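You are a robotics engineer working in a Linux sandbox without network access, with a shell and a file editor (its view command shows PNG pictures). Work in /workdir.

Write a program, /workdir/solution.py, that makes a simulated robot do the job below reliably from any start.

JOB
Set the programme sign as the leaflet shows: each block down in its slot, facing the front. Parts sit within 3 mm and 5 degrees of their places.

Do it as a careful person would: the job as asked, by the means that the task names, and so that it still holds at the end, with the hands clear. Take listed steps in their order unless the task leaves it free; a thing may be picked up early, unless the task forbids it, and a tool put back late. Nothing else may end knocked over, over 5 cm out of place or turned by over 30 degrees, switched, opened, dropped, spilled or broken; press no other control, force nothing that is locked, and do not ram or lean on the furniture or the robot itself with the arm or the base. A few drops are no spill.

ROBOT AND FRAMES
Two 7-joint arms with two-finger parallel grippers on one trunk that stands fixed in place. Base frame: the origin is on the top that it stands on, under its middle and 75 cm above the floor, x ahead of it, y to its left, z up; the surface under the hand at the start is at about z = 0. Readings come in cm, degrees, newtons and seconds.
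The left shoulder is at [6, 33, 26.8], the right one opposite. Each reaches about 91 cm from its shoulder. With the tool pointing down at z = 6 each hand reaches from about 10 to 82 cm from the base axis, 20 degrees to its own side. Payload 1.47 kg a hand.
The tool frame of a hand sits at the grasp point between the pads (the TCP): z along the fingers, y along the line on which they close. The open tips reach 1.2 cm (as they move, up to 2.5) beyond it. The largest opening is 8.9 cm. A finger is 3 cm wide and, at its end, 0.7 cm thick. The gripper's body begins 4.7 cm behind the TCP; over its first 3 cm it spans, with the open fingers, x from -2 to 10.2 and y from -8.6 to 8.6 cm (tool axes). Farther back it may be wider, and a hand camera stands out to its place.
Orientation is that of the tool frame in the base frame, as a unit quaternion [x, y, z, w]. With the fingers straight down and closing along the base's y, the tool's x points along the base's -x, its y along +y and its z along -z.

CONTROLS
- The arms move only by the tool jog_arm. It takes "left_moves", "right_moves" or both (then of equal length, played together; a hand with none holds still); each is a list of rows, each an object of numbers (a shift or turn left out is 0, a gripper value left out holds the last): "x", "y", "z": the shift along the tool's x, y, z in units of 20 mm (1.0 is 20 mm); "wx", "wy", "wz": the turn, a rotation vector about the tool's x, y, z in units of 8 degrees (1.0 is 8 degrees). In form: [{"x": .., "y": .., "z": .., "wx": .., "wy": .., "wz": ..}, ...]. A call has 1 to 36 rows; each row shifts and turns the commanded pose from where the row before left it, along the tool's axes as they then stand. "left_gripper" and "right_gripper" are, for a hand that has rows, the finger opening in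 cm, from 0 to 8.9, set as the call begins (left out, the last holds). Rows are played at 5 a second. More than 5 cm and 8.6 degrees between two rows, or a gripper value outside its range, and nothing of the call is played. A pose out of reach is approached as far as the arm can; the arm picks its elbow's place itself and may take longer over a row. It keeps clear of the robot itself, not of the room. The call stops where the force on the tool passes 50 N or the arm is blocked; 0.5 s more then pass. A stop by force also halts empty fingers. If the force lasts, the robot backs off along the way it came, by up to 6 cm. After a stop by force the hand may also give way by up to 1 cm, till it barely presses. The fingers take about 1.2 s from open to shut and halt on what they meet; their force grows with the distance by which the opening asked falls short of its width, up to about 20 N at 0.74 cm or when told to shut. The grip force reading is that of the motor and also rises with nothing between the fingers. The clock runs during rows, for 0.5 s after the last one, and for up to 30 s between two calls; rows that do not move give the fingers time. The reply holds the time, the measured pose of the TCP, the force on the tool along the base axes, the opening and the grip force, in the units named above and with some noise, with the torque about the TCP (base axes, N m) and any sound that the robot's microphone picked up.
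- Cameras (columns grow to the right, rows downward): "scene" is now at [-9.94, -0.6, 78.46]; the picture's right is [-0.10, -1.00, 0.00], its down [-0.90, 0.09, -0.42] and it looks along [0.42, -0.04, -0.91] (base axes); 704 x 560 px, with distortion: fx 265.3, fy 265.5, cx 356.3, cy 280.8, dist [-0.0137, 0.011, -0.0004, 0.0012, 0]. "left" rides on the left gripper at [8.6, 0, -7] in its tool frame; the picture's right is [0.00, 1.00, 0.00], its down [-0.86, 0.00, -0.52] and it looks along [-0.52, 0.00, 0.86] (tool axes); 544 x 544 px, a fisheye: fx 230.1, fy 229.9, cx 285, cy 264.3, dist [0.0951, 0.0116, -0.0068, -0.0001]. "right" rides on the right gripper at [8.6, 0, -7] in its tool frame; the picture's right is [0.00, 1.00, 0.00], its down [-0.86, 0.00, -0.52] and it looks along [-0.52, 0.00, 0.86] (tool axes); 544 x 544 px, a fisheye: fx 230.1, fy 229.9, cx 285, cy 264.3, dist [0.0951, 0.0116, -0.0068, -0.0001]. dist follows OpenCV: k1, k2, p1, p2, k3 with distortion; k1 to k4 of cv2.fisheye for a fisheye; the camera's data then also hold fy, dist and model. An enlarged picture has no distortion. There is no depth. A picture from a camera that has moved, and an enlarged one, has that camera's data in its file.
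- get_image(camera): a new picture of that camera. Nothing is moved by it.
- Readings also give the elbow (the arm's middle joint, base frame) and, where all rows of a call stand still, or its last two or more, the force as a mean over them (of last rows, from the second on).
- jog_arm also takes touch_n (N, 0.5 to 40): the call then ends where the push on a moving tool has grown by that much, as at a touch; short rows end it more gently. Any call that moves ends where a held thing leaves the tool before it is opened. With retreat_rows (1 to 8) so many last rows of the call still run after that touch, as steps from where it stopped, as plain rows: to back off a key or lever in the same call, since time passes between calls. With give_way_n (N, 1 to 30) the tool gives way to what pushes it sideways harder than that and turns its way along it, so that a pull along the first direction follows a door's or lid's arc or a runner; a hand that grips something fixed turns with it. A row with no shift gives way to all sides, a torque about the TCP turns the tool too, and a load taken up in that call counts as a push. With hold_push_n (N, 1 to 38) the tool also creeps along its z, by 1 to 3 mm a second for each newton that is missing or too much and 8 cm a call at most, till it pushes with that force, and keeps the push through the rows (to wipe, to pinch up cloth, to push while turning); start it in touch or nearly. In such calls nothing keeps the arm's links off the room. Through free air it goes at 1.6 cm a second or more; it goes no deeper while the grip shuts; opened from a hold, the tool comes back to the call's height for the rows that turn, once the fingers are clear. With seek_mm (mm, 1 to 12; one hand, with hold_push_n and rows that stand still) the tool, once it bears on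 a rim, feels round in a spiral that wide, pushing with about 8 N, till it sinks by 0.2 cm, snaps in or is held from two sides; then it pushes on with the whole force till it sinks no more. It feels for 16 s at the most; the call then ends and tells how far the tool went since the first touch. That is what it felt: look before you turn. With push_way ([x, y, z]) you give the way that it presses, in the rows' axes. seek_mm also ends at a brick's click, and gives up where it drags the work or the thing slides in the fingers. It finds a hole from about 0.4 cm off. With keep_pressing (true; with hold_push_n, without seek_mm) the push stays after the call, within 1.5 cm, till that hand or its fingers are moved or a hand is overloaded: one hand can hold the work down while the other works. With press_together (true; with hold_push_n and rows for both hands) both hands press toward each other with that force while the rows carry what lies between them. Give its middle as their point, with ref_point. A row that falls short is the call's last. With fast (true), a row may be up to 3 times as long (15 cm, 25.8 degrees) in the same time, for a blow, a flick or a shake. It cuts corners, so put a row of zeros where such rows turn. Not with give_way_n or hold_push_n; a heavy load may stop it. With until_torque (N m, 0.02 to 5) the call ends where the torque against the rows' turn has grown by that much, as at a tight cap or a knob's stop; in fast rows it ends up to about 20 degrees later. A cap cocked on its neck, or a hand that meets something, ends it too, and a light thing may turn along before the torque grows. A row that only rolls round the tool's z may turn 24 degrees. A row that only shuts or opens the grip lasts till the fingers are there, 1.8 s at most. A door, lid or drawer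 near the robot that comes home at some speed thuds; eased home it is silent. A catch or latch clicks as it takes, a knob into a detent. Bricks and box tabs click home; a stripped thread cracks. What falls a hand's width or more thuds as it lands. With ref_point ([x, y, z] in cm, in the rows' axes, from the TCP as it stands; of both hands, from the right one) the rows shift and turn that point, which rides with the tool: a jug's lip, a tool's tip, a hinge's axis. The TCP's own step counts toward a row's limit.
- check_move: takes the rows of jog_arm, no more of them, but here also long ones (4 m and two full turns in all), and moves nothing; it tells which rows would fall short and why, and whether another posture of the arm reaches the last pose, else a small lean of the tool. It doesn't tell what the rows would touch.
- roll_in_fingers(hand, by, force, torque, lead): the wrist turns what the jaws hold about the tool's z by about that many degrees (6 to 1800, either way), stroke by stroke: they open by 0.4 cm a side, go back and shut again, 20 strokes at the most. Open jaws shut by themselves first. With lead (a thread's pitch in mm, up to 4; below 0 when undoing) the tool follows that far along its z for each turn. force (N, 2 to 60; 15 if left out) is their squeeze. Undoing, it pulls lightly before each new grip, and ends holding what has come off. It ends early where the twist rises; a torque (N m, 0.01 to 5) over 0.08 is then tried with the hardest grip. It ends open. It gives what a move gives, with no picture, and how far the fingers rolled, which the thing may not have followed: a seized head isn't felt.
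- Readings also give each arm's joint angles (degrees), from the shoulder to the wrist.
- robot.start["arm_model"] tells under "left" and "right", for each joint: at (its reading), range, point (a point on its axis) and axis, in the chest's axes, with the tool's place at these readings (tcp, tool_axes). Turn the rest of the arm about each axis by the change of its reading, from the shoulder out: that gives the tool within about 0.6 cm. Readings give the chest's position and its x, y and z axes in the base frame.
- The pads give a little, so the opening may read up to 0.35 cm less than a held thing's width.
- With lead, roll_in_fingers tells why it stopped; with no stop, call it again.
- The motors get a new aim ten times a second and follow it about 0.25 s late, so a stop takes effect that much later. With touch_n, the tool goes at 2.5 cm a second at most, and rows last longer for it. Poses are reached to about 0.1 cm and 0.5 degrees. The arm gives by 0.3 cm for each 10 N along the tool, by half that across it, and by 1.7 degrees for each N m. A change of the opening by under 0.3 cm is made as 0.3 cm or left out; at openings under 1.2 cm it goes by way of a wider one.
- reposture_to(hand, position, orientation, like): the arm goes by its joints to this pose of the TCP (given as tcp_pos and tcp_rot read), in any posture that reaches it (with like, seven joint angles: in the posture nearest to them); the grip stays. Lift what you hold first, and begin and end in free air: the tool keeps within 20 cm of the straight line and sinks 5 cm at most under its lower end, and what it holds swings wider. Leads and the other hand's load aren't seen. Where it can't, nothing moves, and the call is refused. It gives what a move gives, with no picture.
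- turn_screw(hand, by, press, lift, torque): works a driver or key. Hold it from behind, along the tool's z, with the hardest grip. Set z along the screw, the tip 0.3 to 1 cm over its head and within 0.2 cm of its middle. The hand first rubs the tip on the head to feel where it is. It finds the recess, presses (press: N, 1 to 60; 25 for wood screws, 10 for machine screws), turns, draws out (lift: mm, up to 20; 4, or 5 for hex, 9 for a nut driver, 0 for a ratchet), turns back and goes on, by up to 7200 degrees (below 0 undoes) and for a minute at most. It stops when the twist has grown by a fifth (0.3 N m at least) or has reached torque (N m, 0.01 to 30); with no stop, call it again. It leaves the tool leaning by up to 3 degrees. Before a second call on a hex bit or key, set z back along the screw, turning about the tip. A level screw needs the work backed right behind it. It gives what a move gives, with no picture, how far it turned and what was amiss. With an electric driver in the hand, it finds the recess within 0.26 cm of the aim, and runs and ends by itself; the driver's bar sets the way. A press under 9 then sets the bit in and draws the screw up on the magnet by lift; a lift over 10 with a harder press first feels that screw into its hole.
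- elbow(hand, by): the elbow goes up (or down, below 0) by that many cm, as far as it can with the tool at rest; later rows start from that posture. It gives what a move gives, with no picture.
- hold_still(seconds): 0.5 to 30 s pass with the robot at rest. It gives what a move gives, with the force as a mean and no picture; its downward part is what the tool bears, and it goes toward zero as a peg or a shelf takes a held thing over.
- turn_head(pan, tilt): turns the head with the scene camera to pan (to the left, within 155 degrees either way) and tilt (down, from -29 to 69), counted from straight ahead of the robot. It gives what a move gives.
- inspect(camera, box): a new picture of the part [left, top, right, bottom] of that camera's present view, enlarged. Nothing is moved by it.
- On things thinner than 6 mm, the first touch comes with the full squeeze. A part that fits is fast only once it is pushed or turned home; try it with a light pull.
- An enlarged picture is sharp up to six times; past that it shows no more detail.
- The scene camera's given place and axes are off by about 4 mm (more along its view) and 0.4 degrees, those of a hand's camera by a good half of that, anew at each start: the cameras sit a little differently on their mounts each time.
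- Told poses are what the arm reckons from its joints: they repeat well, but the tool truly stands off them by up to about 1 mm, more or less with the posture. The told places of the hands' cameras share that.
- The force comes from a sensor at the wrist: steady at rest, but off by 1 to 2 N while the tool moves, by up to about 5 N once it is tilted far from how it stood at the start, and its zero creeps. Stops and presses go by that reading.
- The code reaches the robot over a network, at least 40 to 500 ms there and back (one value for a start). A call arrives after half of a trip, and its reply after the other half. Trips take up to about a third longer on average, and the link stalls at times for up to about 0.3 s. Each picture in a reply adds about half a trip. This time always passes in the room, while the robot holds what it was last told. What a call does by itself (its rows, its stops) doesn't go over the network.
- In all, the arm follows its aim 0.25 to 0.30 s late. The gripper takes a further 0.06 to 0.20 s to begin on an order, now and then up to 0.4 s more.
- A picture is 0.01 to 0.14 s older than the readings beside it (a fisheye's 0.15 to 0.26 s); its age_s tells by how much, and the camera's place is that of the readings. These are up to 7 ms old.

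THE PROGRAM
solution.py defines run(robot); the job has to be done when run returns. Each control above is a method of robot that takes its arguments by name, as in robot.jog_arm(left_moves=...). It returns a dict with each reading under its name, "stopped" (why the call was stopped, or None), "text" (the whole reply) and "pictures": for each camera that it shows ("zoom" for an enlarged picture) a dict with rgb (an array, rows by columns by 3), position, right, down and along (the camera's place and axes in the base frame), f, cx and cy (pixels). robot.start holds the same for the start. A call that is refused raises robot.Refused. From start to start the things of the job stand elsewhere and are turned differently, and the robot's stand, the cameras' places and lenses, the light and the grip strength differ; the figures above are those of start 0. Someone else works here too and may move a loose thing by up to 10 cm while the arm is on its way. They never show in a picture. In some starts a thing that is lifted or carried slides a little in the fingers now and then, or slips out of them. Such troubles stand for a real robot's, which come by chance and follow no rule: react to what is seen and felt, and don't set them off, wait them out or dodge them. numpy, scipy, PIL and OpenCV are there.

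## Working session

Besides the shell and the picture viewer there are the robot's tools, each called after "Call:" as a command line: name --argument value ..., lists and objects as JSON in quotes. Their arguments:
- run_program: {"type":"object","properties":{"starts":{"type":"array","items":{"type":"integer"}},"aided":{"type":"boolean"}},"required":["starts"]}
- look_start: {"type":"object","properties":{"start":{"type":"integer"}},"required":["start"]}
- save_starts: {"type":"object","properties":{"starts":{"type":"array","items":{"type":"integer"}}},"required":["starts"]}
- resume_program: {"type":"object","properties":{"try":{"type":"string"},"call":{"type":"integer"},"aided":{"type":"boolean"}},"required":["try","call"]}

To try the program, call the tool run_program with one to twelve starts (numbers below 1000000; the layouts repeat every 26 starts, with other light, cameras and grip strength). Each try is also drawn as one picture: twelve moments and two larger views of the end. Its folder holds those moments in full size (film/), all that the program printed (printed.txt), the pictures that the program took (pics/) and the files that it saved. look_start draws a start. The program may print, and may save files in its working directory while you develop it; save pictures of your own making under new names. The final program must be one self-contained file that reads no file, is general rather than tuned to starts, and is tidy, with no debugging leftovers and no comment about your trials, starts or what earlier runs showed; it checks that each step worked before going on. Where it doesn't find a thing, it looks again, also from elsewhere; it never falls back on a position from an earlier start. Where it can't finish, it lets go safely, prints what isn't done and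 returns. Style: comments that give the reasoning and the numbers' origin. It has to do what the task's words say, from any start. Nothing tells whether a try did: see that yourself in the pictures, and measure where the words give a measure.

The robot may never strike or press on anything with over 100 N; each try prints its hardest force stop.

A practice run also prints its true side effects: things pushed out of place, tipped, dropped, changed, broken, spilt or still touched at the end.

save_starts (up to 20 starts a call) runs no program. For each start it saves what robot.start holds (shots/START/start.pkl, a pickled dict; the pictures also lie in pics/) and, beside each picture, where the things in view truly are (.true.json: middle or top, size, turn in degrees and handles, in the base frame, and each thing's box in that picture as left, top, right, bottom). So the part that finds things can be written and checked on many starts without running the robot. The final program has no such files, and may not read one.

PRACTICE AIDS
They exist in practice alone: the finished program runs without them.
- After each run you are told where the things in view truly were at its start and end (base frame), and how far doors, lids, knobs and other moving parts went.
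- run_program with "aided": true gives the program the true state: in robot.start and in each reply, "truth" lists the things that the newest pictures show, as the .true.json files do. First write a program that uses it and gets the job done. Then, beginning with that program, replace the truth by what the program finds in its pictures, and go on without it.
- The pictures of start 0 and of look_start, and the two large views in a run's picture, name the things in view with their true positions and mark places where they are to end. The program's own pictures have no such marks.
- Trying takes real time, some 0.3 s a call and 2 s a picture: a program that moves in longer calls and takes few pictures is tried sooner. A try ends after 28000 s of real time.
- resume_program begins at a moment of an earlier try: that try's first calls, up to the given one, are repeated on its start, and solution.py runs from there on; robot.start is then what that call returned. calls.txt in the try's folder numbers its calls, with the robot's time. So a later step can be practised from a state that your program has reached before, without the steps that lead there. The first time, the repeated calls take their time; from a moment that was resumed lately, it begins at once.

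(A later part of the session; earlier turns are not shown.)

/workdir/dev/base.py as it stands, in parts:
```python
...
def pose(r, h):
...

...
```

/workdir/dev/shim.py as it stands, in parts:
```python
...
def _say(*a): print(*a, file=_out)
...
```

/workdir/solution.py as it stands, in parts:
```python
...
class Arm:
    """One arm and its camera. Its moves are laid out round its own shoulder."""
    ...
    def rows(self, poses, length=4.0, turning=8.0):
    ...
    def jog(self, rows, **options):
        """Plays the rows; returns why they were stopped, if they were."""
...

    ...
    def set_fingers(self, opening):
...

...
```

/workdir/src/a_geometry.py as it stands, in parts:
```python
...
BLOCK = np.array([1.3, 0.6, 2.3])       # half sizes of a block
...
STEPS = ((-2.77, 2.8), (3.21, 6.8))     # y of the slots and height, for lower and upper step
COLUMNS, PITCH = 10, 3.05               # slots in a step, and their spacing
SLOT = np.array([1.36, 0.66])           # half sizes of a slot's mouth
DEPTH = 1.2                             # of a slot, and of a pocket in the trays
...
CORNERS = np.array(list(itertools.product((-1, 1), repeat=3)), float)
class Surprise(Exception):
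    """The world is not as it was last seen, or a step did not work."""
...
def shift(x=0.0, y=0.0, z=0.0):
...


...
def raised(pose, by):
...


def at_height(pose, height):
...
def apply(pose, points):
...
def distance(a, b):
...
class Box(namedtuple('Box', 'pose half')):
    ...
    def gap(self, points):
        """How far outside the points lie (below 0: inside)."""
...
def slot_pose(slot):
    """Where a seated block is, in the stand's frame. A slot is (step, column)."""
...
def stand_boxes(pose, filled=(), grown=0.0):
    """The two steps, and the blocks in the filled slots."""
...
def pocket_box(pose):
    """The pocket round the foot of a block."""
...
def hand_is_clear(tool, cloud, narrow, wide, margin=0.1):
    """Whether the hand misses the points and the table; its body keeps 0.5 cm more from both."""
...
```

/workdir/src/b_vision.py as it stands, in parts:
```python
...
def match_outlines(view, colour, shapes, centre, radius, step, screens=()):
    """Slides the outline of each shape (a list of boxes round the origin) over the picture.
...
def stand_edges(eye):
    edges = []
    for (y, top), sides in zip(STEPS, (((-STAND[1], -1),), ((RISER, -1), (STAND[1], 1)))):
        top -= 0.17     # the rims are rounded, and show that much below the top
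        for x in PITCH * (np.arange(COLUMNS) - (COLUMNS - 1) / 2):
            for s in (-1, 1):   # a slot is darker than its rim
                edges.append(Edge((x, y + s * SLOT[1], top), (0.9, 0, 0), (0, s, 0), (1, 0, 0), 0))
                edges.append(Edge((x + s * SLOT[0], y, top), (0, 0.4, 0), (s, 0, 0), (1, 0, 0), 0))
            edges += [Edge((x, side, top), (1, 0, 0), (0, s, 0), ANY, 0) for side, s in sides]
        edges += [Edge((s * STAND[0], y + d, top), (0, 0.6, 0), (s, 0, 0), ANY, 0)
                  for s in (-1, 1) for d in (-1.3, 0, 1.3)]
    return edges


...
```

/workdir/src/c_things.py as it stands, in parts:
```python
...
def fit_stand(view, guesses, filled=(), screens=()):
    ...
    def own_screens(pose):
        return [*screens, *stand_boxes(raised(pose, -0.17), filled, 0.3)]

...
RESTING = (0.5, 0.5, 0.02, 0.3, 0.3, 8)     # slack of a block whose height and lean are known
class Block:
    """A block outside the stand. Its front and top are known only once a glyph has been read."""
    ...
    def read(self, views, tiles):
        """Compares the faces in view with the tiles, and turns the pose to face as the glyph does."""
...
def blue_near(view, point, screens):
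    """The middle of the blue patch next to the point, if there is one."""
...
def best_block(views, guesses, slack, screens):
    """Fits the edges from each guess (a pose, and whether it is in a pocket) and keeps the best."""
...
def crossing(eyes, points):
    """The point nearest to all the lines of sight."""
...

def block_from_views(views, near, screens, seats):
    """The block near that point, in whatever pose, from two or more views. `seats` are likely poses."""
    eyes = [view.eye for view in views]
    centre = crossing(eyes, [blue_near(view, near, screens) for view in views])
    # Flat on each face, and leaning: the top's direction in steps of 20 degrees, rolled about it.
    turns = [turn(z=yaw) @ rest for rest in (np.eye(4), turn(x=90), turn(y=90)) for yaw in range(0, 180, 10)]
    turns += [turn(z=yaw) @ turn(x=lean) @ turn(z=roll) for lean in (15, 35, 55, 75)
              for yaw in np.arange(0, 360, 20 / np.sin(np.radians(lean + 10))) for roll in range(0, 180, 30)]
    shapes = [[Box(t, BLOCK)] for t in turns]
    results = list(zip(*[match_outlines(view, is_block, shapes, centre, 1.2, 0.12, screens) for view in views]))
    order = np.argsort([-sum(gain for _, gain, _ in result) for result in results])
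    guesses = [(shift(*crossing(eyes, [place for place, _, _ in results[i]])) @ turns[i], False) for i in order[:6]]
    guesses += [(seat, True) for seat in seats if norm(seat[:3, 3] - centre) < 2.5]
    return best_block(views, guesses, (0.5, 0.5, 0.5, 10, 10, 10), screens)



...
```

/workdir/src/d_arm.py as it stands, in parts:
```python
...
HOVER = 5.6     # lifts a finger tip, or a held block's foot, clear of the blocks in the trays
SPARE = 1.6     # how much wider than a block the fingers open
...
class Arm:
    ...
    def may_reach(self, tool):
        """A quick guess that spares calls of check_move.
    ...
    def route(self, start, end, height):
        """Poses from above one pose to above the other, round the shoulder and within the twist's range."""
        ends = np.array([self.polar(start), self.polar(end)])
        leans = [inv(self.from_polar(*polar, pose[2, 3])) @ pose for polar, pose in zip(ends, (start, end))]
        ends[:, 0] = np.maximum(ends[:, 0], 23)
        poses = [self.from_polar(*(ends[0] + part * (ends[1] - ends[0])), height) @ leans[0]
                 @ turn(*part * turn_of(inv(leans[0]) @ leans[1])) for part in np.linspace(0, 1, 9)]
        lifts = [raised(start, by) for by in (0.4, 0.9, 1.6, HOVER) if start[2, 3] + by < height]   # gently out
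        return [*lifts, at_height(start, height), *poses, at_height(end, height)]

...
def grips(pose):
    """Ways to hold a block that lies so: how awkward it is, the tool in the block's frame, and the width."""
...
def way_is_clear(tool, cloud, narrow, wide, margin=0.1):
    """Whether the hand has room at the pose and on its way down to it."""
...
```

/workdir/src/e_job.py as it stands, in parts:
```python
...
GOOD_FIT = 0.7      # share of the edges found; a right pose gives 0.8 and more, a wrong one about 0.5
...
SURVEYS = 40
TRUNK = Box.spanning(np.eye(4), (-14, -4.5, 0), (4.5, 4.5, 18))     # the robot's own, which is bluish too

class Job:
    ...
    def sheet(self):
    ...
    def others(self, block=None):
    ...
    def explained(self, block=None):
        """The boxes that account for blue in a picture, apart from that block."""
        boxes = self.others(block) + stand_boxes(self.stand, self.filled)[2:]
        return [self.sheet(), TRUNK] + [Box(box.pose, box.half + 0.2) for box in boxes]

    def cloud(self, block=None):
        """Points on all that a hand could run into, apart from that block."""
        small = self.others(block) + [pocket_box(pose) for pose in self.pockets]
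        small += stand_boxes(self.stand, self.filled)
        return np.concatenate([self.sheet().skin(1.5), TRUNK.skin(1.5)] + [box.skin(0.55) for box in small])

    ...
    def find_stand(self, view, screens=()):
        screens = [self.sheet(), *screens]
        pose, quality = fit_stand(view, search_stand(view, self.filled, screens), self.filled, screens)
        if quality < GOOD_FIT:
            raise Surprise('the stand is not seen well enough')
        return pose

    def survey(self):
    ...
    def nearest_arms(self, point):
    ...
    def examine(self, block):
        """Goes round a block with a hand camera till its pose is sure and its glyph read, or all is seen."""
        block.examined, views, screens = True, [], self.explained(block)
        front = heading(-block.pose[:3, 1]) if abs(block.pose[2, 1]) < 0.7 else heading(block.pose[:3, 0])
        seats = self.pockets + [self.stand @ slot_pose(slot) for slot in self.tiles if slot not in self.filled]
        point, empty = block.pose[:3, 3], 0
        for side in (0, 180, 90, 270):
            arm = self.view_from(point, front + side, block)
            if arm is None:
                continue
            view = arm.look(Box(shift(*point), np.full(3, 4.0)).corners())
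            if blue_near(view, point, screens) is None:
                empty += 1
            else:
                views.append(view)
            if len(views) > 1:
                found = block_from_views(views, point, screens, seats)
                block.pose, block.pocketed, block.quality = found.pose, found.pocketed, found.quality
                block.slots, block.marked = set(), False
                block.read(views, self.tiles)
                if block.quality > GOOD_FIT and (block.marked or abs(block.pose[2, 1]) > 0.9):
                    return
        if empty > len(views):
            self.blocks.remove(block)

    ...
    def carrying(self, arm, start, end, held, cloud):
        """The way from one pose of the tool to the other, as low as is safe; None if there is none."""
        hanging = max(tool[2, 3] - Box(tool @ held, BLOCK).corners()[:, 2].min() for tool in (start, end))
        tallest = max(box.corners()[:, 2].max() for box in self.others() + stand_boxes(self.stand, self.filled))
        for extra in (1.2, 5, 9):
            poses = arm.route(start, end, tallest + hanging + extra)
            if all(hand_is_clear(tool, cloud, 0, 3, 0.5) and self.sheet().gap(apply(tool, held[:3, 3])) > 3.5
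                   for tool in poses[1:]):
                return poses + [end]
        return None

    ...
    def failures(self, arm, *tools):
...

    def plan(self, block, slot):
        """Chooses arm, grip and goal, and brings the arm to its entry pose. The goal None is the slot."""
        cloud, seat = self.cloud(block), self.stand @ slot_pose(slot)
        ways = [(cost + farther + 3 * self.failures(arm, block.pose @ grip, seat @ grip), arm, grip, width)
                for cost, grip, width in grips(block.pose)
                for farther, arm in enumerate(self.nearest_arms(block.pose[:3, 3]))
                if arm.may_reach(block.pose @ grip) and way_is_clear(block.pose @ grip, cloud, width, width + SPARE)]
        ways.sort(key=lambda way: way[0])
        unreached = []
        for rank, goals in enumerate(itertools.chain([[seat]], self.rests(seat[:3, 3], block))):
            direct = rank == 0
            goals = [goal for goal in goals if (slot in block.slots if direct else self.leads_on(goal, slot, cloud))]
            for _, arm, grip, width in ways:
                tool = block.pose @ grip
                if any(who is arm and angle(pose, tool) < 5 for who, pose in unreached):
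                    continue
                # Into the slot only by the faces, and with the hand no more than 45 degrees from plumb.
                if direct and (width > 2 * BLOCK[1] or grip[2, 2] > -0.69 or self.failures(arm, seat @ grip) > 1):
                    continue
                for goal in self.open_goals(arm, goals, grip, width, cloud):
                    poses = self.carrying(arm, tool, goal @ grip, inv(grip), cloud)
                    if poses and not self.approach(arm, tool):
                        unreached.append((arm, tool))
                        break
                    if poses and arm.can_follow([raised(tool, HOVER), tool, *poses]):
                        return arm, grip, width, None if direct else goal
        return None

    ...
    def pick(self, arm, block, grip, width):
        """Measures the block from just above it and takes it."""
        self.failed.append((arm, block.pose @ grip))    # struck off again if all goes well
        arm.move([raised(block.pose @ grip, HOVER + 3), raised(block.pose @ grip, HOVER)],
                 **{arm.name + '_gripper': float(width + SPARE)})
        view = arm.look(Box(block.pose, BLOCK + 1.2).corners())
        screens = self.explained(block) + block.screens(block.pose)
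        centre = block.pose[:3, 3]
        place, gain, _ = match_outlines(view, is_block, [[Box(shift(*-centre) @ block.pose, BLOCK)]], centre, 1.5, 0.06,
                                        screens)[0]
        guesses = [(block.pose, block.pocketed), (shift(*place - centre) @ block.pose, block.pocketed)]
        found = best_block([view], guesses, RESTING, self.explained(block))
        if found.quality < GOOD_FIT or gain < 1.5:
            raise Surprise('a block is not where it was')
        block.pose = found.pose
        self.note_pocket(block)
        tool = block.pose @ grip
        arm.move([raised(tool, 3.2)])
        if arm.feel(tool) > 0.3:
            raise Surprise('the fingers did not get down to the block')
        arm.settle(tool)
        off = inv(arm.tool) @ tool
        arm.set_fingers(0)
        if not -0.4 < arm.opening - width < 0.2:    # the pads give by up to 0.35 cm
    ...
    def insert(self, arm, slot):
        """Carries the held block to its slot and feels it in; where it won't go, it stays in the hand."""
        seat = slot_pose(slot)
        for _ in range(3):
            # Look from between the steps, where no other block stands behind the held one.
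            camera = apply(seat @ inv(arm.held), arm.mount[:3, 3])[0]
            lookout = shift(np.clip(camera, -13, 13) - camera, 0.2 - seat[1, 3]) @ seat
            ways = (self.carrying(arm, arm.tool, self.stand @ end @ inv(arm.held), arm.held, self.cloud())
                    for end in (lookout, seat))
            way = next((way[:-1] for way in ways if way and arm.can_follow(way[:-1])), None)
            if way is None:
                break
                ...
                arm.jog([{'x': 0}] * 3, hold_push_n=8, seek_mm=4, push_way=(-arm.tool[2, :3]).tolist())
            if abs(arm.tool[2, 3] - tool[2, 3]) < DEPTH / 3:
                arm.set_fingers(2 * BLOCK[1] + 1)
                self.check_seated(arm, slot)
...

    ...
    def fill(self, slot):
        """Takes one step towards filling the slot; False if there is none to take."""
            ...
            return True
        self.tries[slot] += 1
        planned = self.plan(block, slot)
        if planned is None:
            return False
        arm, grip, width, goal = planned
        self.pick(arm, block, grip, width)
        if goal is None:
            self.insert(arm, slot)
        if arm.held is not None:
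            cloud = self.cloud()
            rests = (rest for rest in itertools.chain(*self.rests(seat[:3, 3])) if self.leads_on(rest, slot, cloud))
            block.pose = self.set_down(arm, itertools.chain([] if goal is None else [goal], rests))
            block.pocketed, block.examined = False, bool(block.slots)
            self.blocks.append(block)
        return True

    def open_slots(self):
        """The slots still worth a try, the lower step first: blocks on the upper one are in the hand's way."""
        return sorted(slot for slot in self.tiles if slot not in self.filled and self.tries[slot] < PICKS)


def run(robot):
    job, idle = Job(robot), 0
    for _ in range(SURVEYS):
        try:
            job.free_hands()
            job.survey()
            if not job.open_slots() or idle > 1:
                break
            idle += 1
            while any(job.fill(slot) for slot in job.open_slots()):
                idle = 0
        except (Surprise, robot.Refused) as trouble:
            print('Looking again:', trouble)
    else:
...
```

```bash
cd /workdir && cp -r src src_bak1 && python3 - <<'E'
import re
p='src/e_job.py'; s=open(p).read()
def rep(a,b,n=1):
    global s
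    assert s.count(a)==n,(a,s.count(a)); s=s.replace(a,b)
rep("(4.5, 4.5, 18))","(4.5, 4.5, 25))")
rep('''        boxes = self.others(block) + stand_boxes(self.stand, self.filled)[2:]
        return [self.sheet(), TRUNK] + [Box(box.pose, box.half + 0.2) for box in boxes]
''','''        boxes = self.others(block) + stand_boxes(self.stand, self.filled)[2:]
        return [self.sheet(), TRUNK] + [Box(box.pose, box.half + 0.2) for box in boxes]

    def screens(self, block=None):
        """All that can hide that block."""
        return self.explained(block) + stand_boxes(raised(self.stand, -RIM))
''')
rep('''        block.examined, views, screens = True, [], self.explained(block)''','''        block.examined, views, screens = True, [], self.explained(block)''')
rep('''                found = block_from_views(views, point, screens, seats)''','''                found = block_from_views(views, point, screens, self.screens(block), seats)''')
rep('''            poses = arm.route(start, end, tallest + hanging + extra)
            if all(hand_is_clear(tool, cloud, 0, 3, 0.5) and self.sheet().gap(apply(tool, held[:3, 3])) > 3.5
                   for tool in poses[1:]):
                return poses + [end]
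''','''            height = tallest + hanging + extra
            poses = arm.route(start, end, height)
            if all(hand_is_clear(tool, cloud, 0, 3, 0.5) and self.sheet().gap(apply(tool, held[:3, 3])) > 3.5
                   for tool in poses):
                lifts = [raised(start, by) for by in (0.4, 0.9, 1.6, HOVER) if start[2, 3] + by < height]
                return [*lifts, *poses, end]    # short rows draw it gently out of its pocket
''')
rep('''        screens = self.explained(block) + block.screens(block.pose)
        centre = block.pose[:3, 3]
        place, gain, _ = match_outlines(view, is_block, [[Box(shift(*-centre) @ block.pose, BLOCK)]], centre, 1.5, 0.06,
                                        screens)[0]
        guesses = [(block.pose, block.pocketed), (shift(*place - centre) @ block.pose, block.pocketed)]
        found = best_block([view], guesses, RESTING, self.explained(block))
        if found.quality < GOOD_FIT or gain < 1.5:
            raise Surprise('a block is not where it was')
        block.pose = found.pose
''','''        # The head camera errs by up to 0.4 cm; farther off it may be another block, in a tray that was moved.
        guesses = [(block.pose @ shift(*off), block.pocketed) for off in ((0, 0, 0), *0.3 * CORNERS[::2] * (1, 1, 0))]
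        found = best_block([view], guesses, RESTING, self.screens(block))
        if found.quality > GOOD_FIT and distance(found.pose, block.pose) < 0.8:
            block.pose = found.pose
        elif block.pocketed or found.quality < 0.4:     # a loose one was measured from several sides already
            raise Surprise('a block is not where it was')
''')
rep('''            # Look from between the steps, where no other block stands behind the held one.
''','''            # Look from beside the row, where no other block stands behind the held one.
''')
rep('''0.2 - seat[1, 3]) @ seat''','''4.9 * np.sign(seat[1, 3]) - seat[1, 3]) @ seat''')
rep('''            if abs(arm.tool[2, 3] - tool[2, 3]) < DEPTH / 3:
''','''            if -0.4 < arm.tool[2, 3] - tool[2, 3] < DEPTH - 0.4:    # it may have slid down in the fingers since
''')
rep('''        self.tries[slot] += 1
        planned = self.plan(block, slot)
        if planned is None:
            return False
        arm, grip, width, goal = planned
''','''        self.tries[slot] += 1
        while not self.bring(block, slot):
            if not self.make_room(block):
                return False
        return True

    def make_room(self, block):
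        """Takes a set block out to the table, if the few next to a fallen one keep the hand from it."""
        seats = {slot: self.stand @ slot_pose(slot) for slot in self.filled}
        near = sorted((slot for slot in seats if distance(seats[slot], block.pose) < 9),
                      key=lambda slot: distance(seats[slot], block.pose))
        if block.pocketed or not self.holds(block, self.cloud(block, near)):
            return False
        for slot in near:
            neighbour = Block(seats[slot], True, 1.0)
            self.filled.remove(slot)
            self.blocks.append(neighbour)
            if self.bring(neighbour, slot):
                return True
            self.blocks.remove(neighbour)
            self.filled.add(slot)
        return False

    def bring(self, block, slot):
        """Brings the block to the slot if it is known to belong there and can go, else to the bare table."""
        planned, seat = self.plan(block, slot), self.stand @ slot_pose(slot)
        if planned is None:
            return False
        arm, grip, width, goal = planned
''')
rep('''    def cloud(self, block=None):
        """Points on all that a hand could run into, apart from that block."""
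        small = self.others(block) + [pocket_box(pose) for pose in self.pockets]
        small += stand_boxes(self.stand, self.filled)
''','''    def cloud(self, block=None, slots=()):
        """Points on all that a hand could run into, apart from that block and those in these slots."""
        small = self.others(block) + [pocket_box(pose) for pose in self.pockets]
        small += stand_boxes(self.stand, self.filled - set(slots))
''')
rep('''    def plan(self, block, slot):
        """Chooses arm, grip and goal, and brings the arm to its entry pose. The goal None is the slot."""
        cloud, seat = self.cloud(block), self.stand @ slot_pose(slot)
        ways = [(cost + farther + 3 * self.failures(arm, block.pose @ grip, seat @ grip), arm, grip, width)
                for cost, grip, width in grips(block.pose)
                for farther, arm in enumerate(self.nearest_arms(block.pose[:3, 3]))
                if arm.may_reach(block.pose @ grip) and way_is_clear(block.pose @ grip, cloud, width, width + SPARE)]
        ways.sort(key=lambda way: way[0])
''','''    def holds(self, block, cloud):
        """Cost, arm, grip and width of each way to take the block for which there is room."""
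        return [(cost + farther, arm, grip, width) for cost, grip, width in grips(block.pose)
                for farther, arm in enumerate(self.nearest_arms(block.pose[:3, 3]))
                if arm.may_reach(block.pose @ grip) and way_is_clear(block.pose @ grip, cloud, width, width + SPARE)]

    def plan(self, block, slot):
        """Chooses arm, grip and goal, and brings the arm to its entry pose. The goal None is the slot."""
        cloud, seat = self.cloud(block), self.stand @ slot_pose(slot)
        ways = sorted(self.holds(block, cloud),
                      key=lambda way: way[0] + 3 * self.failures(way[1], block.pose @ way[2], seat @ way[2]))
''')
rep('''            idle += 1
            while any(job.fill(slot) for slot in job.open_slots()):
                idle = 0
''','''            steps = 0
            while any(job.fill(slot) for slot in job.open_slots()):
                steps += 1
            idle = 0 if steps else idle + 1
''')
open(p,'w').write(s)

p='src/d_arm.py'; s=open(p).read()
rep('''        lifts = [raised(start, by) for by in (0.4, 0.9, 1.6, HOVER) if start[2, 3] + by < height]   # gently out
        return [*lifts, at_height(start, height), *poses, at_height(end, height)]''','''        return [at_height(start, height), *poses, at_height(end, height)]''')
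open(p,'w').write(s)

p='src/a_geometry.py'; s=open(p).read()
rep('''COLUMNS, PITCH''' + ''' = 10, 3.05''','''RIM = 0.17                              # the steps' edges are rounded, and show that much below the top
COLUMNS, PITCH = 10, 3.05''')
open(p,'w').write(s)
p='src/b_vision.py'; s=open(p).read()
rep('''        top -= 0.17     # the rims are rounded, and show that much below the top
''','''        top -= RIM
''')
open(p,'w').write(s)
p='src/c_things.py'; s=open(p).read()
rep("raised(pose, -0.17)","raised(pose, -RIM)")
rep('''def block_from_views(views, near, screens, seats):
    """The block near that point, in whatever pose, from two or more views. `seats` are likely poses."""
    eyes = [view.eye for view in views]
    centre = crossing(eyes, [blue_near(view, near, screens) for view in views])
''','''def block_from_views(views, middles, screens, seats):
    """A block in whatever pose, from two or more views and where it shows in each. `seats` are likely poses."""
    eyes = [view.eye for view in views]
    centre = crossing(eyes, middles)
''')
rep("screens)\n\n\n\ndef block_in_hand","screens)\n\n\ndef block_in_hand")
open(p,'w').write(s)
p='src/e_job.py'; s=open(p).read()
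rep('''        block.examined, views, screens = True, [], self.explained(block)''','''        block.examined, views, middles = True, [], []''')
rep('''            if blue_near(view, point, screens) is None:
                empty += 1
            else:
                views.append(view)
            if len(views) > 1:
                found = block_from_views(views, point, screens, self.screens(block), seats)''','''            middle = blue_near(view, point, self.explained(block))
            if middle is None:
                empty += 1
                continue
            views.append(view)
            middles.append(middle)
            if len(views) > 1:
                found = block_from_views(views, middles, self.screens(block), seats)''')
open(p,'w').write(s)
E
grep -n "screens" src/e_job.py | head -30
```

```text
36:    def screens(self, block=None):
57:    def find_stand(self, view, screens=()):
58:        screens = [self.sheet(), *screens]
59:        pose, quality = fit_stand(view, search_stand(view, self.filled, screens), self.filled, screens)
178:        screens = self.others(block) + [self.sheet()] + stand_boxes(self.stand, self.filled)
185:            if (arm.may_reach(tool) and view.sees(near).all() and view.sees(point[None] + 0.5 * UP, screens).all()
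209:                found = block_from_views(views, middles, self.screens(block), seats)
328:        found = best_block([view], guesses, RESTING, self.screens(block))
355:        screens = [self.sheet(), Box(arm.tool @ arm.held, BLOCK + 0.7)]
356:        pose, quality = fit_stand(arm.look(), [self.stand], self.filled, screens)
```

```bash
cd /workdir && python3 - <<'E'
p='src/e_job.py'; s=open(p).read()
a='''        guesses = [(block.pose @ shift(*off), block.pocketed) for off in ((0, 0, 0), *0.3 * CORNERS[::2] * (1, 1, 0))]
'''
b='''        guesses = [(shift(x, y) @ block.pose, block.pocketed) for x, y in itertools.product((0, -0.3, 0.3), repeat=2)]
'''
assert a in s; open(p,'w').write(s.replace(a,b))
E
cat > dev/drop.py <<'E'

# ======================================================== practice drops (development only)
_P_DROP, _MAX_DROPS = 0.3, 4
_drops = []; _mv = Arm.move; _rng = []
def _move(s, poses, **k):
    if not _rng: _rng.append(np.random.default_rng(int(s.robot.start['pictures']['scene']['rgb'].sum())))
    g = _rng[0]; rows = s.rows(poses)
    if s.held is not None and len(poses) > 8 and len(_drops) < _MAX_DROPS and g.random() < _P_DROP:
        n = int(g.integers(2, len(rows))) if g.random() < 0.6 else max(2, len(rows) - int(g.integers(2, 8)))
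        s.jog(rows[:n]); _drops.append(n); s.held = None
        s.jog(rows[n:n + 3], **{s.name + '_gripper': float(s.opening + 0.7)})
        s.set_fingers(0)
        _say('   DROP left the tool row %d/%d' % (n, len(rows)), s.tool[:3, 3], 'in stand frame', apply(inv(_J[0].stand), s.tool[:3, 3]))
        raise Surprise('practice drop')
    return _mv(s, poses, **k)
Arm.move = _move
E
cat > dev/mk.sh <<'E'
cd /workdir
case "$1" in
 final) cat src/[a-y]_*.py > solution.py;;
 drop) cat src/[a-y]_*.py dev/shim.py dev/drop.py > solution.py;;
 *) cat src/[a-y]_*.py dev/shim.py > solution.py;;
esac
python3 -m py_compile solution.py && wc -l solution.py
E
cd dev && sed -i 's/Pool(4)/Pool(2)/' v3.py && time python3 v3.py 2>&1 | cut -c1-200
```

```text
/workdir/dev/v3.py:30: RuntimeWarning: invalid value encountered in arccos
  arm,g,w,goal=p; tilt=np.degrees(np.arccos(-g[2,2]))
/workdir/dev/v3.py:30: RuntimeWarning: invalid value encountered in arccos
  arm,g,w,goal=p; tilt=np.degrees(np.arccos(-g[2,2]))
0: :[ 23 -42] r w1.2 t15
1: 
2: K[22 37] r w1.2 t15
3: A[ 20 -41] r w1.2 t15 | :[ 20 -47] r w1.2 t15
4: :[ 22 -42] r w1.2 t15
5: :[ 19 -40] r w1.2 t30
6: A[ 19 -31] l w1.2 t15
7: T[18 34] r w1.2 t30 | E[25 43] r w1.2 t15 | A[ 16 -15] r w1.2 t15 | :[ 16 -26] l w1.2 t15 | K[18 46] l w1.2 t15
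8: K[22 37] r w1.2 t15 | 9[ 26 -38] r w1.2 t15 | :[ 19 -35] l w1.2 t15
9: K[22 37] r w1.2 t15
10: :[ 20 -41] r w1.2 t15
11: K[22 42] l w1.2 t15
12: K[22 37] r w1.2 t15 | :[ 22 -37] r w1.2 t30
13: A[ 17 -30] l w1.2 t15 | :[ 17 -42] r w1.2 t30 STAGE z2.3 1s | A[ 17 -36] r w1.2 t30 | K[17 31] r w1.2 t15
14: K[19 37] l w1.2 t30 | :[ 22 -37] l w1.2 t15
15: T[23 23] l w1.2 t15 | :[ 22 -37] r w1.2 t30
16: :[ 23 -36] l w1.2 t15
17: K[19 37] l w1.2 t30 | :[ 22 -37] l w1.2 t15
18: 
19: :[ 22 -37] r w1.2 t30 | K[22 37] r w1.2 t15
20: :[ 23 -41] r w1.2 t15
21: 0[ 37 -41] r w1.2 t15 | A[ 22 -41] r w1.2 t15
22: A[ 17 -25] l w1.2 t15 | :[ 17 -37] l w1.2 t45 | A[ 17 -31] r w1.2 t45 | L[24 40] l w1.2 t15 | K[17 37] r w1.2 t45 | 9[ 24 -40] r w1.2 t15
23: T[21 20] l w1.2 t15 | :[ 21 -41] r w1.2 t15
24: A[ 17 -30] l w1.2 t15 | :[ 18 -42] r w1.2 t30 STAGE z2.3 1s | A[ 17 -36] r w1.2 t30 | K[17 31] r w1.2 t30
25: A[ 20 -40] r w1.2 t30 | :[ 20 -45] r w1.2 t15
real	3m16.547s
user	6m2.851s
sys	0m0.340s
```

```bash
cd /workdir && sh dev/mk.sh drop && cat > dev/sum.py <<'E'
import sys,re,glob
for d in sorted(glob.glob('/workdir/runs/%s_*'%sys.argv[1]),key=lambda d:int(d.split('start')[-1])):
    t=open(d+'/out.txt').read(); L=t.split('\n')
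    print(d.split('/')[-1],L[-2][:19],'picks',t.count(' pick ->'),'setdown',t.count('set_down'),'chk',t.count(' chk '),'ref',t.count('REFUSED'),'exam',t.count('examine ->'),'views',t.count('view_from'),'extra',t.count(' extra '))
    last='';out=[]
    for l in L:
        m=re.search(r'#(\d+)',l)
        if m and not l.startswith('!!!'): last=m[1]
        if ('SURPRISE' in l and 'practice' not in l and 'slipped' not in l) or 'Error' in l: out.append('@'+last+' '+l.replace('!!! SURPRISE ','')[:60])
        elif 'find_held' in l and 'd [0. 0. 0.]' not in l: out.append('@'+last+' slid'+re.sub(' +',' ',re.search(r' d (\[.*?\] \[.*?\])',l)[1]))
        elif 'DROP' in l: out.append('@'+last+' DROP')
        elif 'left the tool' in l: out.append('@'+last+' SLIP')
        elif 'plan ->' in l and l.endswith('None'): out.append('@'+last+' noplan')
    if out: print('    ',' | '.join(out)[:700])
E
```

```text
1464 solution.py
```

Call:
run_program --starts '[3,4,15,16,23,22]' --aided true

```text
start 3: the program ran to its end; ended at 1251 s after 714 calls; force stops 0; side effects: none; picture: runs/016_start3/film.png
truly, at the start (base frame, cm): stepped sign stand middle [29.4, -9.9, 3.4], turned -84.0 degrees; letter t block middle [23.3, 14.6, 3.2], turned -90.0 degrees; letter a block middle [20.5, -41.1, 3.2], turned -90.0 degrees; letter l block middle [30.8, 29.1, 3.2], turned -90.0 degrees; letter k block middle [23.3, 26.2, 3.2], turned -90.0 degrees; letter s block middle [38.3, 20.4, 3.2], turned -90.0 degrees; number nine block middle [28.0, -49.8, 3.2], turned -90.0 degrees; colon block middle [20.5, -46.9, 3.2], turned -90.0 degrees; number three block middle [28.0, -32.4, 3.2], turned -90.0 degrees; number zero block middle [35.5, -41.1, 3.2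], turned -90.0 degrees; letter t block middle [38.3, 14.6, 3.2], turned -90.0 degrees; letter e block middle [30.8, 23.3, 3.2], turned -90.0 degrees; letter a block middle [20.5, -35.3, 3.2], turned -90.0 degrees; number one block middle [35.5, -35.3, 3.2], turned -90.0 degrees; number one block middle [35.5, -46.9, 3.2], turned -90.0 degrees; colon block middle [30.8, 11.7, 3.2], turned -90.0 degrees
truly, at the end (base frame, cm): stepped sign stand middle [29.3, -9.9, 3.4], turned -83.0 degrees; letter t block middle [24.9, 3.4, 3.9], turned -83.0 degrees; letter a block middle [25.6, -2.7, 3.9], turned -84.0 degrees; letter l block middle [31.5, -2.0, 7.9], turned -83.0 degrees; letter k block middle [31.9, -5.0, 7.9], turned -83.0 degrees; letter s block middle [32.3, -8.0, 7.9], turned -83.0 degrees; number nine block middle [33.0, -14.0, 7.9], turned -83.0 degrees; colon block middle [33.3, -17.1, 7.9], turned -83.0 degrees; number three block middle [33.7, -20.2, 7.9], turned -83.0 degrees; number zero block middle [27.7, -20.8, 3.9], turned -84.0 degrees; letter t block middle [30.8, 4.1, 7.9], turned -83.0 degrees; letter e block middle [25.3, 0.4, 3.9], turned -83.0 degrees; letter a block middle [31.2, 1.1, 7.9], turned -83.0 degrees; number one block middle [26.7, -11.8, 3.9], turned -83.0 degrees; number one block middle [27.0, -14.7, 3.9], turned -83.0 degrees; colon block middle [27.4, -17.8, 3.9], turned -83.0 degrees
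Looking again: practice drop
Looking again: practice drop
Looking again: practice drop
Looking again: practice drop
Looking again: the stand is not seen well enough
The sign is set.

start 4: the program ran to its end; ended at 2451 s after 1374 calls; force stops 0; side effects: none; picture: runs/016_start4/film.png
truly, at the start (base frame, cm): stepped sign stand middle [24.6, -4.7, 3.4], turned -76.0 degrees; letter t block middle [21.8, 20.7, 3.2], turned -90.0 degrees; letter a block middle [22.0, -36.2, 3.2], turned -90.0 degrees; letter l block middle [29.3, 35.2, 3.2], turned -90.0 degrees; letter k block middle [21.8, 32.3, 3.2], turned -90.0 degrees; letter s block middle [36.8, 26.4, 3.2], turned -90.0 degrees; number nine block middle [27.6, -45.5, 3.2], turned -91.0 degrees; colon block middle [22.0, -42.0, 3.2], turned -90.0 degrees; number three block middle [29.5, -27.5, 3.2], turned -90.0 degrees; number zero block middle [37.0, -36.2, 3.2], turned -90.0 degrees; letter t block middle [36.8, 20.6, 3.2], turned -90.0 degrees; letter e block middle [29.3, 29.4, 3.2], turned -90.0 degrees; letter a block middle [22.0, -30.4, 3.2], turned -90.0 degrees; number one block middle [37.0, -30.4, 3.2], turned -90.0 degrees; number one block middle [37.0, -42.0, 3.2], turned -90.0 degrees; colon block middle [29.3, 17.8, 3.2], turned -90.0 degrees
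truly, at the end (base frame, cm): stepped sign stand middle [24.6, -4.8, 3.4], turned -75.0 degrees; letter t block middle [33.6, 10.8, 0.6], turned -120.0 degrees; letter a block middle [25.0, 6.4, 7.9], turned -75.0 degrees; letter l block middle [25.7, 3.4, 7.9], turned -75.0 degrees; letter k block middle [26.5, 0.5, 7.9], turned -75.0 degrees; letter s block middle [27.3, -2.5, 7.9], turned -76.0 degrees; number nine block middle [28.9, -8.3, 7.9], turned -75.0 degrees; colon block middle [23.8, -12.8, 3.9], turned -75.0 degrees; number three block middle [30.4, -14.3, 7.9], turned -76.0 degrees; number zero block middle [25.3, -18.8, 3.9], turned -76.0 degrees; letter t block middle [18.4, 7.8, 3.9], turned -75.0 degrees; letter e block middle [8.1, -2.0, 0.6], turned 0.0 degrees; letter a block middle [12.6, -12.0, 0.6], turned -86.0 degrees; number one block middle [22.3, -6.9, 3.9], turned -75.0 degrees; number one block middle [23.0, -9.9, 3.9], turned -75.0 degrees; colon block middle [29.6, -11.3, 7.9], turned -76.0 degrees
Looking again: the block slipped out of the fingers
Looking again: practice drop
solution.py:1407: UserWarning: Gimbal lock detected. Setting third angle to zero since it is not possible to uniquely determine all angles.
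  if after: _say('#%d t%.0f' % (s.robot.n, s.robot.t), name, '->', after(s, r, *a, **k))
Looking again: practice drop
Looking again: the fingers did not get down to the block
Looking again: the fingers did not get down to the block
Looking again: the block slipped out of the fingers
Looking again: a block is not where it was
Looking again: practice drop
Looking again: practice drop
Looking again: the block slipped out of the fingers
Not done: lower step, slot 2; lower step, slot 3; upper step, slot 1

start 15: the program ran to its end; ended at 1624 s after 871 calls; force stops 0; side effects: none; picture: runs/016_start15/film.png
truly, at the start (base frame, cm): stepped sign stand middle [24.5, -3.2, 3.4], turned -30.0 degrees; letter t block middle [23.3, 22.9, 3.2], turned -86.0 degrees; letter a block middle [22.0, -31.2, 3.2], turned -90.0 degrees; letter l block middle [29.7, 37.9, 3.2], turned -86.0 degrees; letter k block middle [22.4, 34.5, 3.2], turned -86.0 degrees; letter s block middle [37.8, 29.8, 3.2], turned -86.0 degrees; number nine block middle [29.5, -39.9, 3.2], turned -90.0 degrees; colon block middle [22.0, -37.0, 3.2], turned -90.0 degrees; number three block middle [29.5, -22.5, 3.2], turned -90.0 degrees; number zero block middle [37.0, -31.2, 3.2], turned -90.0 degrees; letter t block middle [38.3, 24.0, 3.2], turned -86.0 degrees; letter e block middle [30.1, 32.1, 3.2], turned -86.0 degrees; letter a block middle [22.0, -25.4, 3.2], turned -90.0 degrees; number one block middle [37.0, -25.4, 3.2], turned -90.0 degrees; number one block middle [37.0, -37.0, 3.2], turned -90.0 degrees; colon block middle [31.0, 20.6, 3.2], turned -86.0 degrees
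truly, at the end (base frame, cm): stepped sign stand middle [24.5, -3.2, 3.4], turned -30.0 degrees; letter t block middle [10.1, -13.3, 0.6], turned -11.0 degrees; letter a block middle [16.7, 4.8, 7.9], turned -29.0 degrees; letter l block middle [19.4, 3.3, 7.9], turned -29.0 degrees; letter k block middle [22.1, 1.8, 7.9], turned -29.0 degrees; letter s block middle [24.7, 0.3, 7.9], turned -30.0 degrees; number nine block middle [30.0, -2.7, 7.9], turned -30.0 degrees; colon block middle [29.7, -9.4, 3.9], turned -29.0 degrees; number three block middle [35.4, -5.7, 7.9], turned -30.0 degrees; number zero block middle [32.4, -10.9, 3.9], turned -30.0 degrees; letter t block middle [14.1, 6.3, 7.9], turned -30.0 degrees; letter e block middle [13.8, -0.4, 3.9], turned -30.0 degrees; letter a block middle [16.4, -1.9, 3.9], turned -30.0 degrees; number one block middle [24.4, -6.4, 3.9], turned -30.0 degrees; number one block middle [27.1, -7.9, 3.9], turned -30.0 degrees; colon block middle [32.6, -4.2, 7.9], turned -29.0 degrees
Looking again: practice drop
solution.py:1407: UserWarning: Gimbal lock detected. Setting third angle to zero since it is not possible to uniquely determine all angles.
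  if after: _say('#%d t%.0f' % (s.robot.n, s.robot.t), name, '->', after(s, r, *a, **k))
Looking again: practice drop
Looking again: practice drop
Looking again: practice drop
Looking again: a block is not where it was
Looking again: the stand is not seen well enough
Looking again: the stand is not seen well enough
Not done: lower step, slot 1

start 16: the program ran to its end; ended at 2176 s after 1368 calls; force stops 0; side effects: none; picture: runs/016_start16/film.png
truly, at the start (base frame, cm): stepped sign stand middle [23.8, -0.5, 3.4], turned 163.0 degrees; letter t block middle [22.7, 23.0, 3.2], turned -84.0 degrees; letter a block middle [21.7, -30.7, 3.2], turned -81.0 degrees; letter l block middle [28.8, 38.2, 3.2], turned -84.0 degrees; letter k block middle [21.6, 34.6, 3.2], turned -84.0 degrees; letter s block middle [37.1, 30.3, 3.2], turned -84.0 degrees; number nine block middle [30.5, -38.1, 3.2], turned -81.0 degrees; colon block middle [22.7, -36.4, 3.2], turned -81.0 degrees; number three block middle [27.8, -20.9, 3.2], turned -81.0 degrees; number zero block middle [36.6, -28.4, 3.2], turned -81.0 degrees; letter t block middle [37.7, 24.5, 3.2], turned -84.0 degrees; letter e block middle [29.3, 32.4, 3.2], turned -84.0 degrees; letter a block middle [20.8, -25.0, 3.2], turned -81.0 degrees; number one block middle [33.4, -21.3, 3.2], turned -95.0 degrees; number one block middle [37.5, -34.1, 3.2], turned -81.0 degrees; colon block middle [30.5, 20.9, 3.2], turned -84.0 degrees
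truly, at the end (base frame, cm): stepped sign stand middle [23.8, -0.6, 3.4], turned 162.0 degrees; letter t block middle [37.7, -2.1, 3.9], turned 163.0 degrees; letter a block middle [21.7, -30.7, 3.2], turned -81.0 degrees; letter l block middle [30.0, -6.0, 7.9], turned 162.0 degrees; letter k block middle [27.2, -5.1, 7.9], turned 162.0 degrees; letter s block middle [24.2, -4.1, 7.9], turned 162.0 degrees; number nine block middle [18.5, -2.3, 7.9], turned 163.0 degrees; colon block middle [15.6, -1.3, 7.9], turned 162.0 degrees; number three block middle [12.7, -0.4, 7.9], turned 163.0 degrees; number zero block middle [14.5, 5.3, 3.9], turned 164.0 degrees; letter t block middle [11.5, -11.4, 0.6], turned -179.0 degrees; letter e block middle [34.8, -1.2, 3.9], turned 162.0 degrees; letter a block middle [31.9, -0.3, 3.9], turned 162.0 degrees; number one block middle [23.2, 2.5, 3.9], turned 162.0 degrees; number one block middle [20.3, 3.5, 3.9], turned 162.0 degrees; colon block middle [17.4, 4.4, 3.9], turned 162.0 degrees
Looking again: practice drop
Looking again: practice drop
Looking again: practice drop
Looking again: the block slipped out of the fingers
Looking again: practice drop
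Looking again: the fingers did not get down to the block
Looking again: there is no place to set the block down
Not done: upper step, slot 1; upper step, slot 2; upper step, slot 10

start 23: the program ran to its end; ended at 1467 s after 858 calls; force stops 0; side effects: none; picture: runs/016_start23/film.png
truly, at the start (base frame, cm): stepped sign stand middle [23.1, -4.2, 3.4], turned -5.0 degrees; letter t block middle [20.8, 20.0, 3.2], turned -91.0 degrees; letter a block middle [20.7, -35.4, 3.2], turned -84.0 degrees; letter l block middle [28.5, 34.3, 3.2], turned -91.0 degrees; letter k block middle [21.0, 31.6, 3.2], turned -91.0 degrees; letter s block middle [35.9, 25.5, 3.2], turned -91.0 degrees; number nine block middle [29.1, -43.2, 3.2], turned -84.0 degrees; colon block middle [21.3, -41.2, 3.2], turned -84.0 degrees; number three block middle [27.2, -25.9, 3.2], turned -84.0 degrees; number zero block middle [35.6, -33.7, 3.2], turned -84.0 degrees; letter t block middle [35.8, 19.7, 3.2], turned -91.0 degrees; letter e block middle [28.4, 28.5, 3.2], turned -91.0 degrees; letter a block middle [20.0, -29.6, 3.2], turned -84.0 degrees; number one block middle [34.9, -28.0, 3.2], turned -84.0 degrees; number one block middle [36.2, -39.5, 3.2], turned -84.0 degrees; colon block middle [28.2, 16.9, 3.2], turned -91.0 degrees
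truly, at the end (base frame, cm): stepped sign stand middle [23.1, -4.2, 3.4], turned -5.0 degrees; letter t block middle [9.1, -5.9, 3.9], turned -5.0 degrees; letter a block middle [12.7, -0.1, 7.9], turned -5.0 degrees; letter l block middle [15.8, -0.4, 7.9], turned -5.0 degrees; letter k block middle [18.8, -0.6, 7.9], turned -5.0 degrees; letter s block middle [21.8, -0.9, 7.9], turned -5.0 degrees; number nine block middle [27.9, -1.4, 7.9], turned -5.0 degrees; colon block middle [31.0, -1.7, 7.9], turned -5.0 degrees; number three block middle [34.0, -1.9, 7.9], turned -5.0 degrees; number zero block middle [33.4, -7.9, 3.9], turned -5.0 degrees; letter t block middle [9.7, 0.1, 7.9], turned -5.0 degrees; letter e block middle [20.1, -16.0, 0.6], turned 0.0 degrees; letter a block middle [15.2, -6.4, 3.9], turned -5.0 degrees; number one block middle [24.4, -7.1, 3.9], turned -5.0 degrees; number one block middle [27.4, -7.4, 3.9], turned -5.0 degrees; colon block middle [30.4, -7.7, 3.9], turned -5.0 degrees
Looking again: practice drop
Looking again: practice drop
solution.py:1407: UserWarning: Gimbal lock detected. Setting third angle to zero since it is not possible to uniquely determine all angles.
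  if after: _say('#%d t%.0f' % (s.robot.n, s.robot.t), name, '->', after(s, r, *a, **k))
Looking again: practice drop
Looking again: practice drop
Looking again: the block slipped out of the fingers
solution.py:1419: UserWarning: Gimbal lock detected. Setting third angle to zero since it is not possible to uniquely determine all angles.
  _wrap(Job, 'plan', after=lambda s, r, b, sl: '%s %s %s' % (sl, _bs(b), r and (r[0].name, 'w%.1f' % r[2], _ps(r[1] @ DOWN), 'SLOT' if r[3] is None else _ps(r[3]))))
Not done: lower step, slot 2

start 22: the program ran to its end; ended at 1083 s after 634 calls; force stops 0; side effects: none; picture: runs/016_start22/film.png
truly, at the start (base frame, cm): stepped sign stand middle [18.7, -0.3, 3.4], turned -73.0 degrees; letter t block middle [17.0, 25.4, 3.2], turned -90.0 degrees; letter a block middle [17.0, -31.2, 3.2], turned -90.0 degrees; letter l block middle [24.5, 39.9, 3.2], turned -90.0 degrees; letter k block middle [17.0, 37.0, 3.2], turned -90.0 degrees; letter s block middle [32.0, 31.2, 3.2], turned -90.0 degrees; number nine block middle [24.5, -39.9, 3.2], turned -90.0 degrees; colon block middle [17.0, -37.0, 3.2], turned -90.0 degrees; number three block middle [24.5, -22.5, 3.2], turned -90.0 degrees; number zero block middle [32.0, -31.2, 3.2], turned -90.0 degrees; letter t block middle [32.0, 25.4, 3.2], turned -90.0 degrees; letter e block middle [24.5, 34.1, 3.2], turned -90.0 degrees; letter a block middle [17.0, -25.4, 3.2], turned -90.0 degrees; number one block middle [32.0, -25.4, 3.2], turned -90.0 degrees; number one block middle [32.0, -37.0, 3.2], turned -90.0 degrees; colon block middle [24.5, 22.5, 3.2], turned -90.0 degrees
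truly, at the end (base frame, cm): stepped sign stand middle [18.7, -0.4, 3.4], turned -74.0 degrees; letter t block middle [11.6, 19.6, 1.1], turned 42.0 degrees; letter a block middle [13.8, 6.2, 3.9], turned -74.0 degrees; letter l block middle [24.5, 39.9, 3.2], turned -90.0 degrees; letter k block middle [17.0, 37.0, 3.2], turned -90.0 degrees; letter s block middle [32.0, 31.2, 3.2], turned -90.0 degrees; number nine block middle [24.6, -39.9, 3.2], turned -90.0 degrees; colon block middle [18.1, -8.5, 3.9], turned -74.0 degrees; number three block middle [24.5, -22.5, 3.2], turned -90.0 degrees; number zero block middle [19.9, -14.3, 3.9], turned -73.0 degrees; letter t block middle [32.0, 25.4, 3.2], turned -90.0 degrees; letter e block middle [13.0, 9.1, 3.9], turned -73.0 degrees; letter a block middle [25.8, -16.2, 1.3], turned -84.0 degrees; number one block middle [16.4, -2.6, 3.9], turned -74.0 degrees; number one block middle [17.3, -5.5, 3.9], turned -74.0 degrees; colon block middle [24.5, 22.5, 3.2], turned -90.0 degrees
Looking again: practice drop
Looking again: practice drop
Looking again: the left hand did not get through (None)
Looking again: practice drop
solution.py:1407: UserWarning: Gimbal lock detected. Setting third angle to zero since it is not possible to uniquely determine all angles.
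  if after: _say('#%d t%.0f' % (s.robot.n, s.robot.t), name, '->', after(s, r, *a, **k))
Looking again: practice drop
Not done: lower step, slot 1; upper step, slot 1; upper step, slot 2; upper step, slot 3; upper step, slot 4; upper step, slot 5; upper step, slot 7; upper step, slot 8; upper step, slot 9; upper step, slot 10
```

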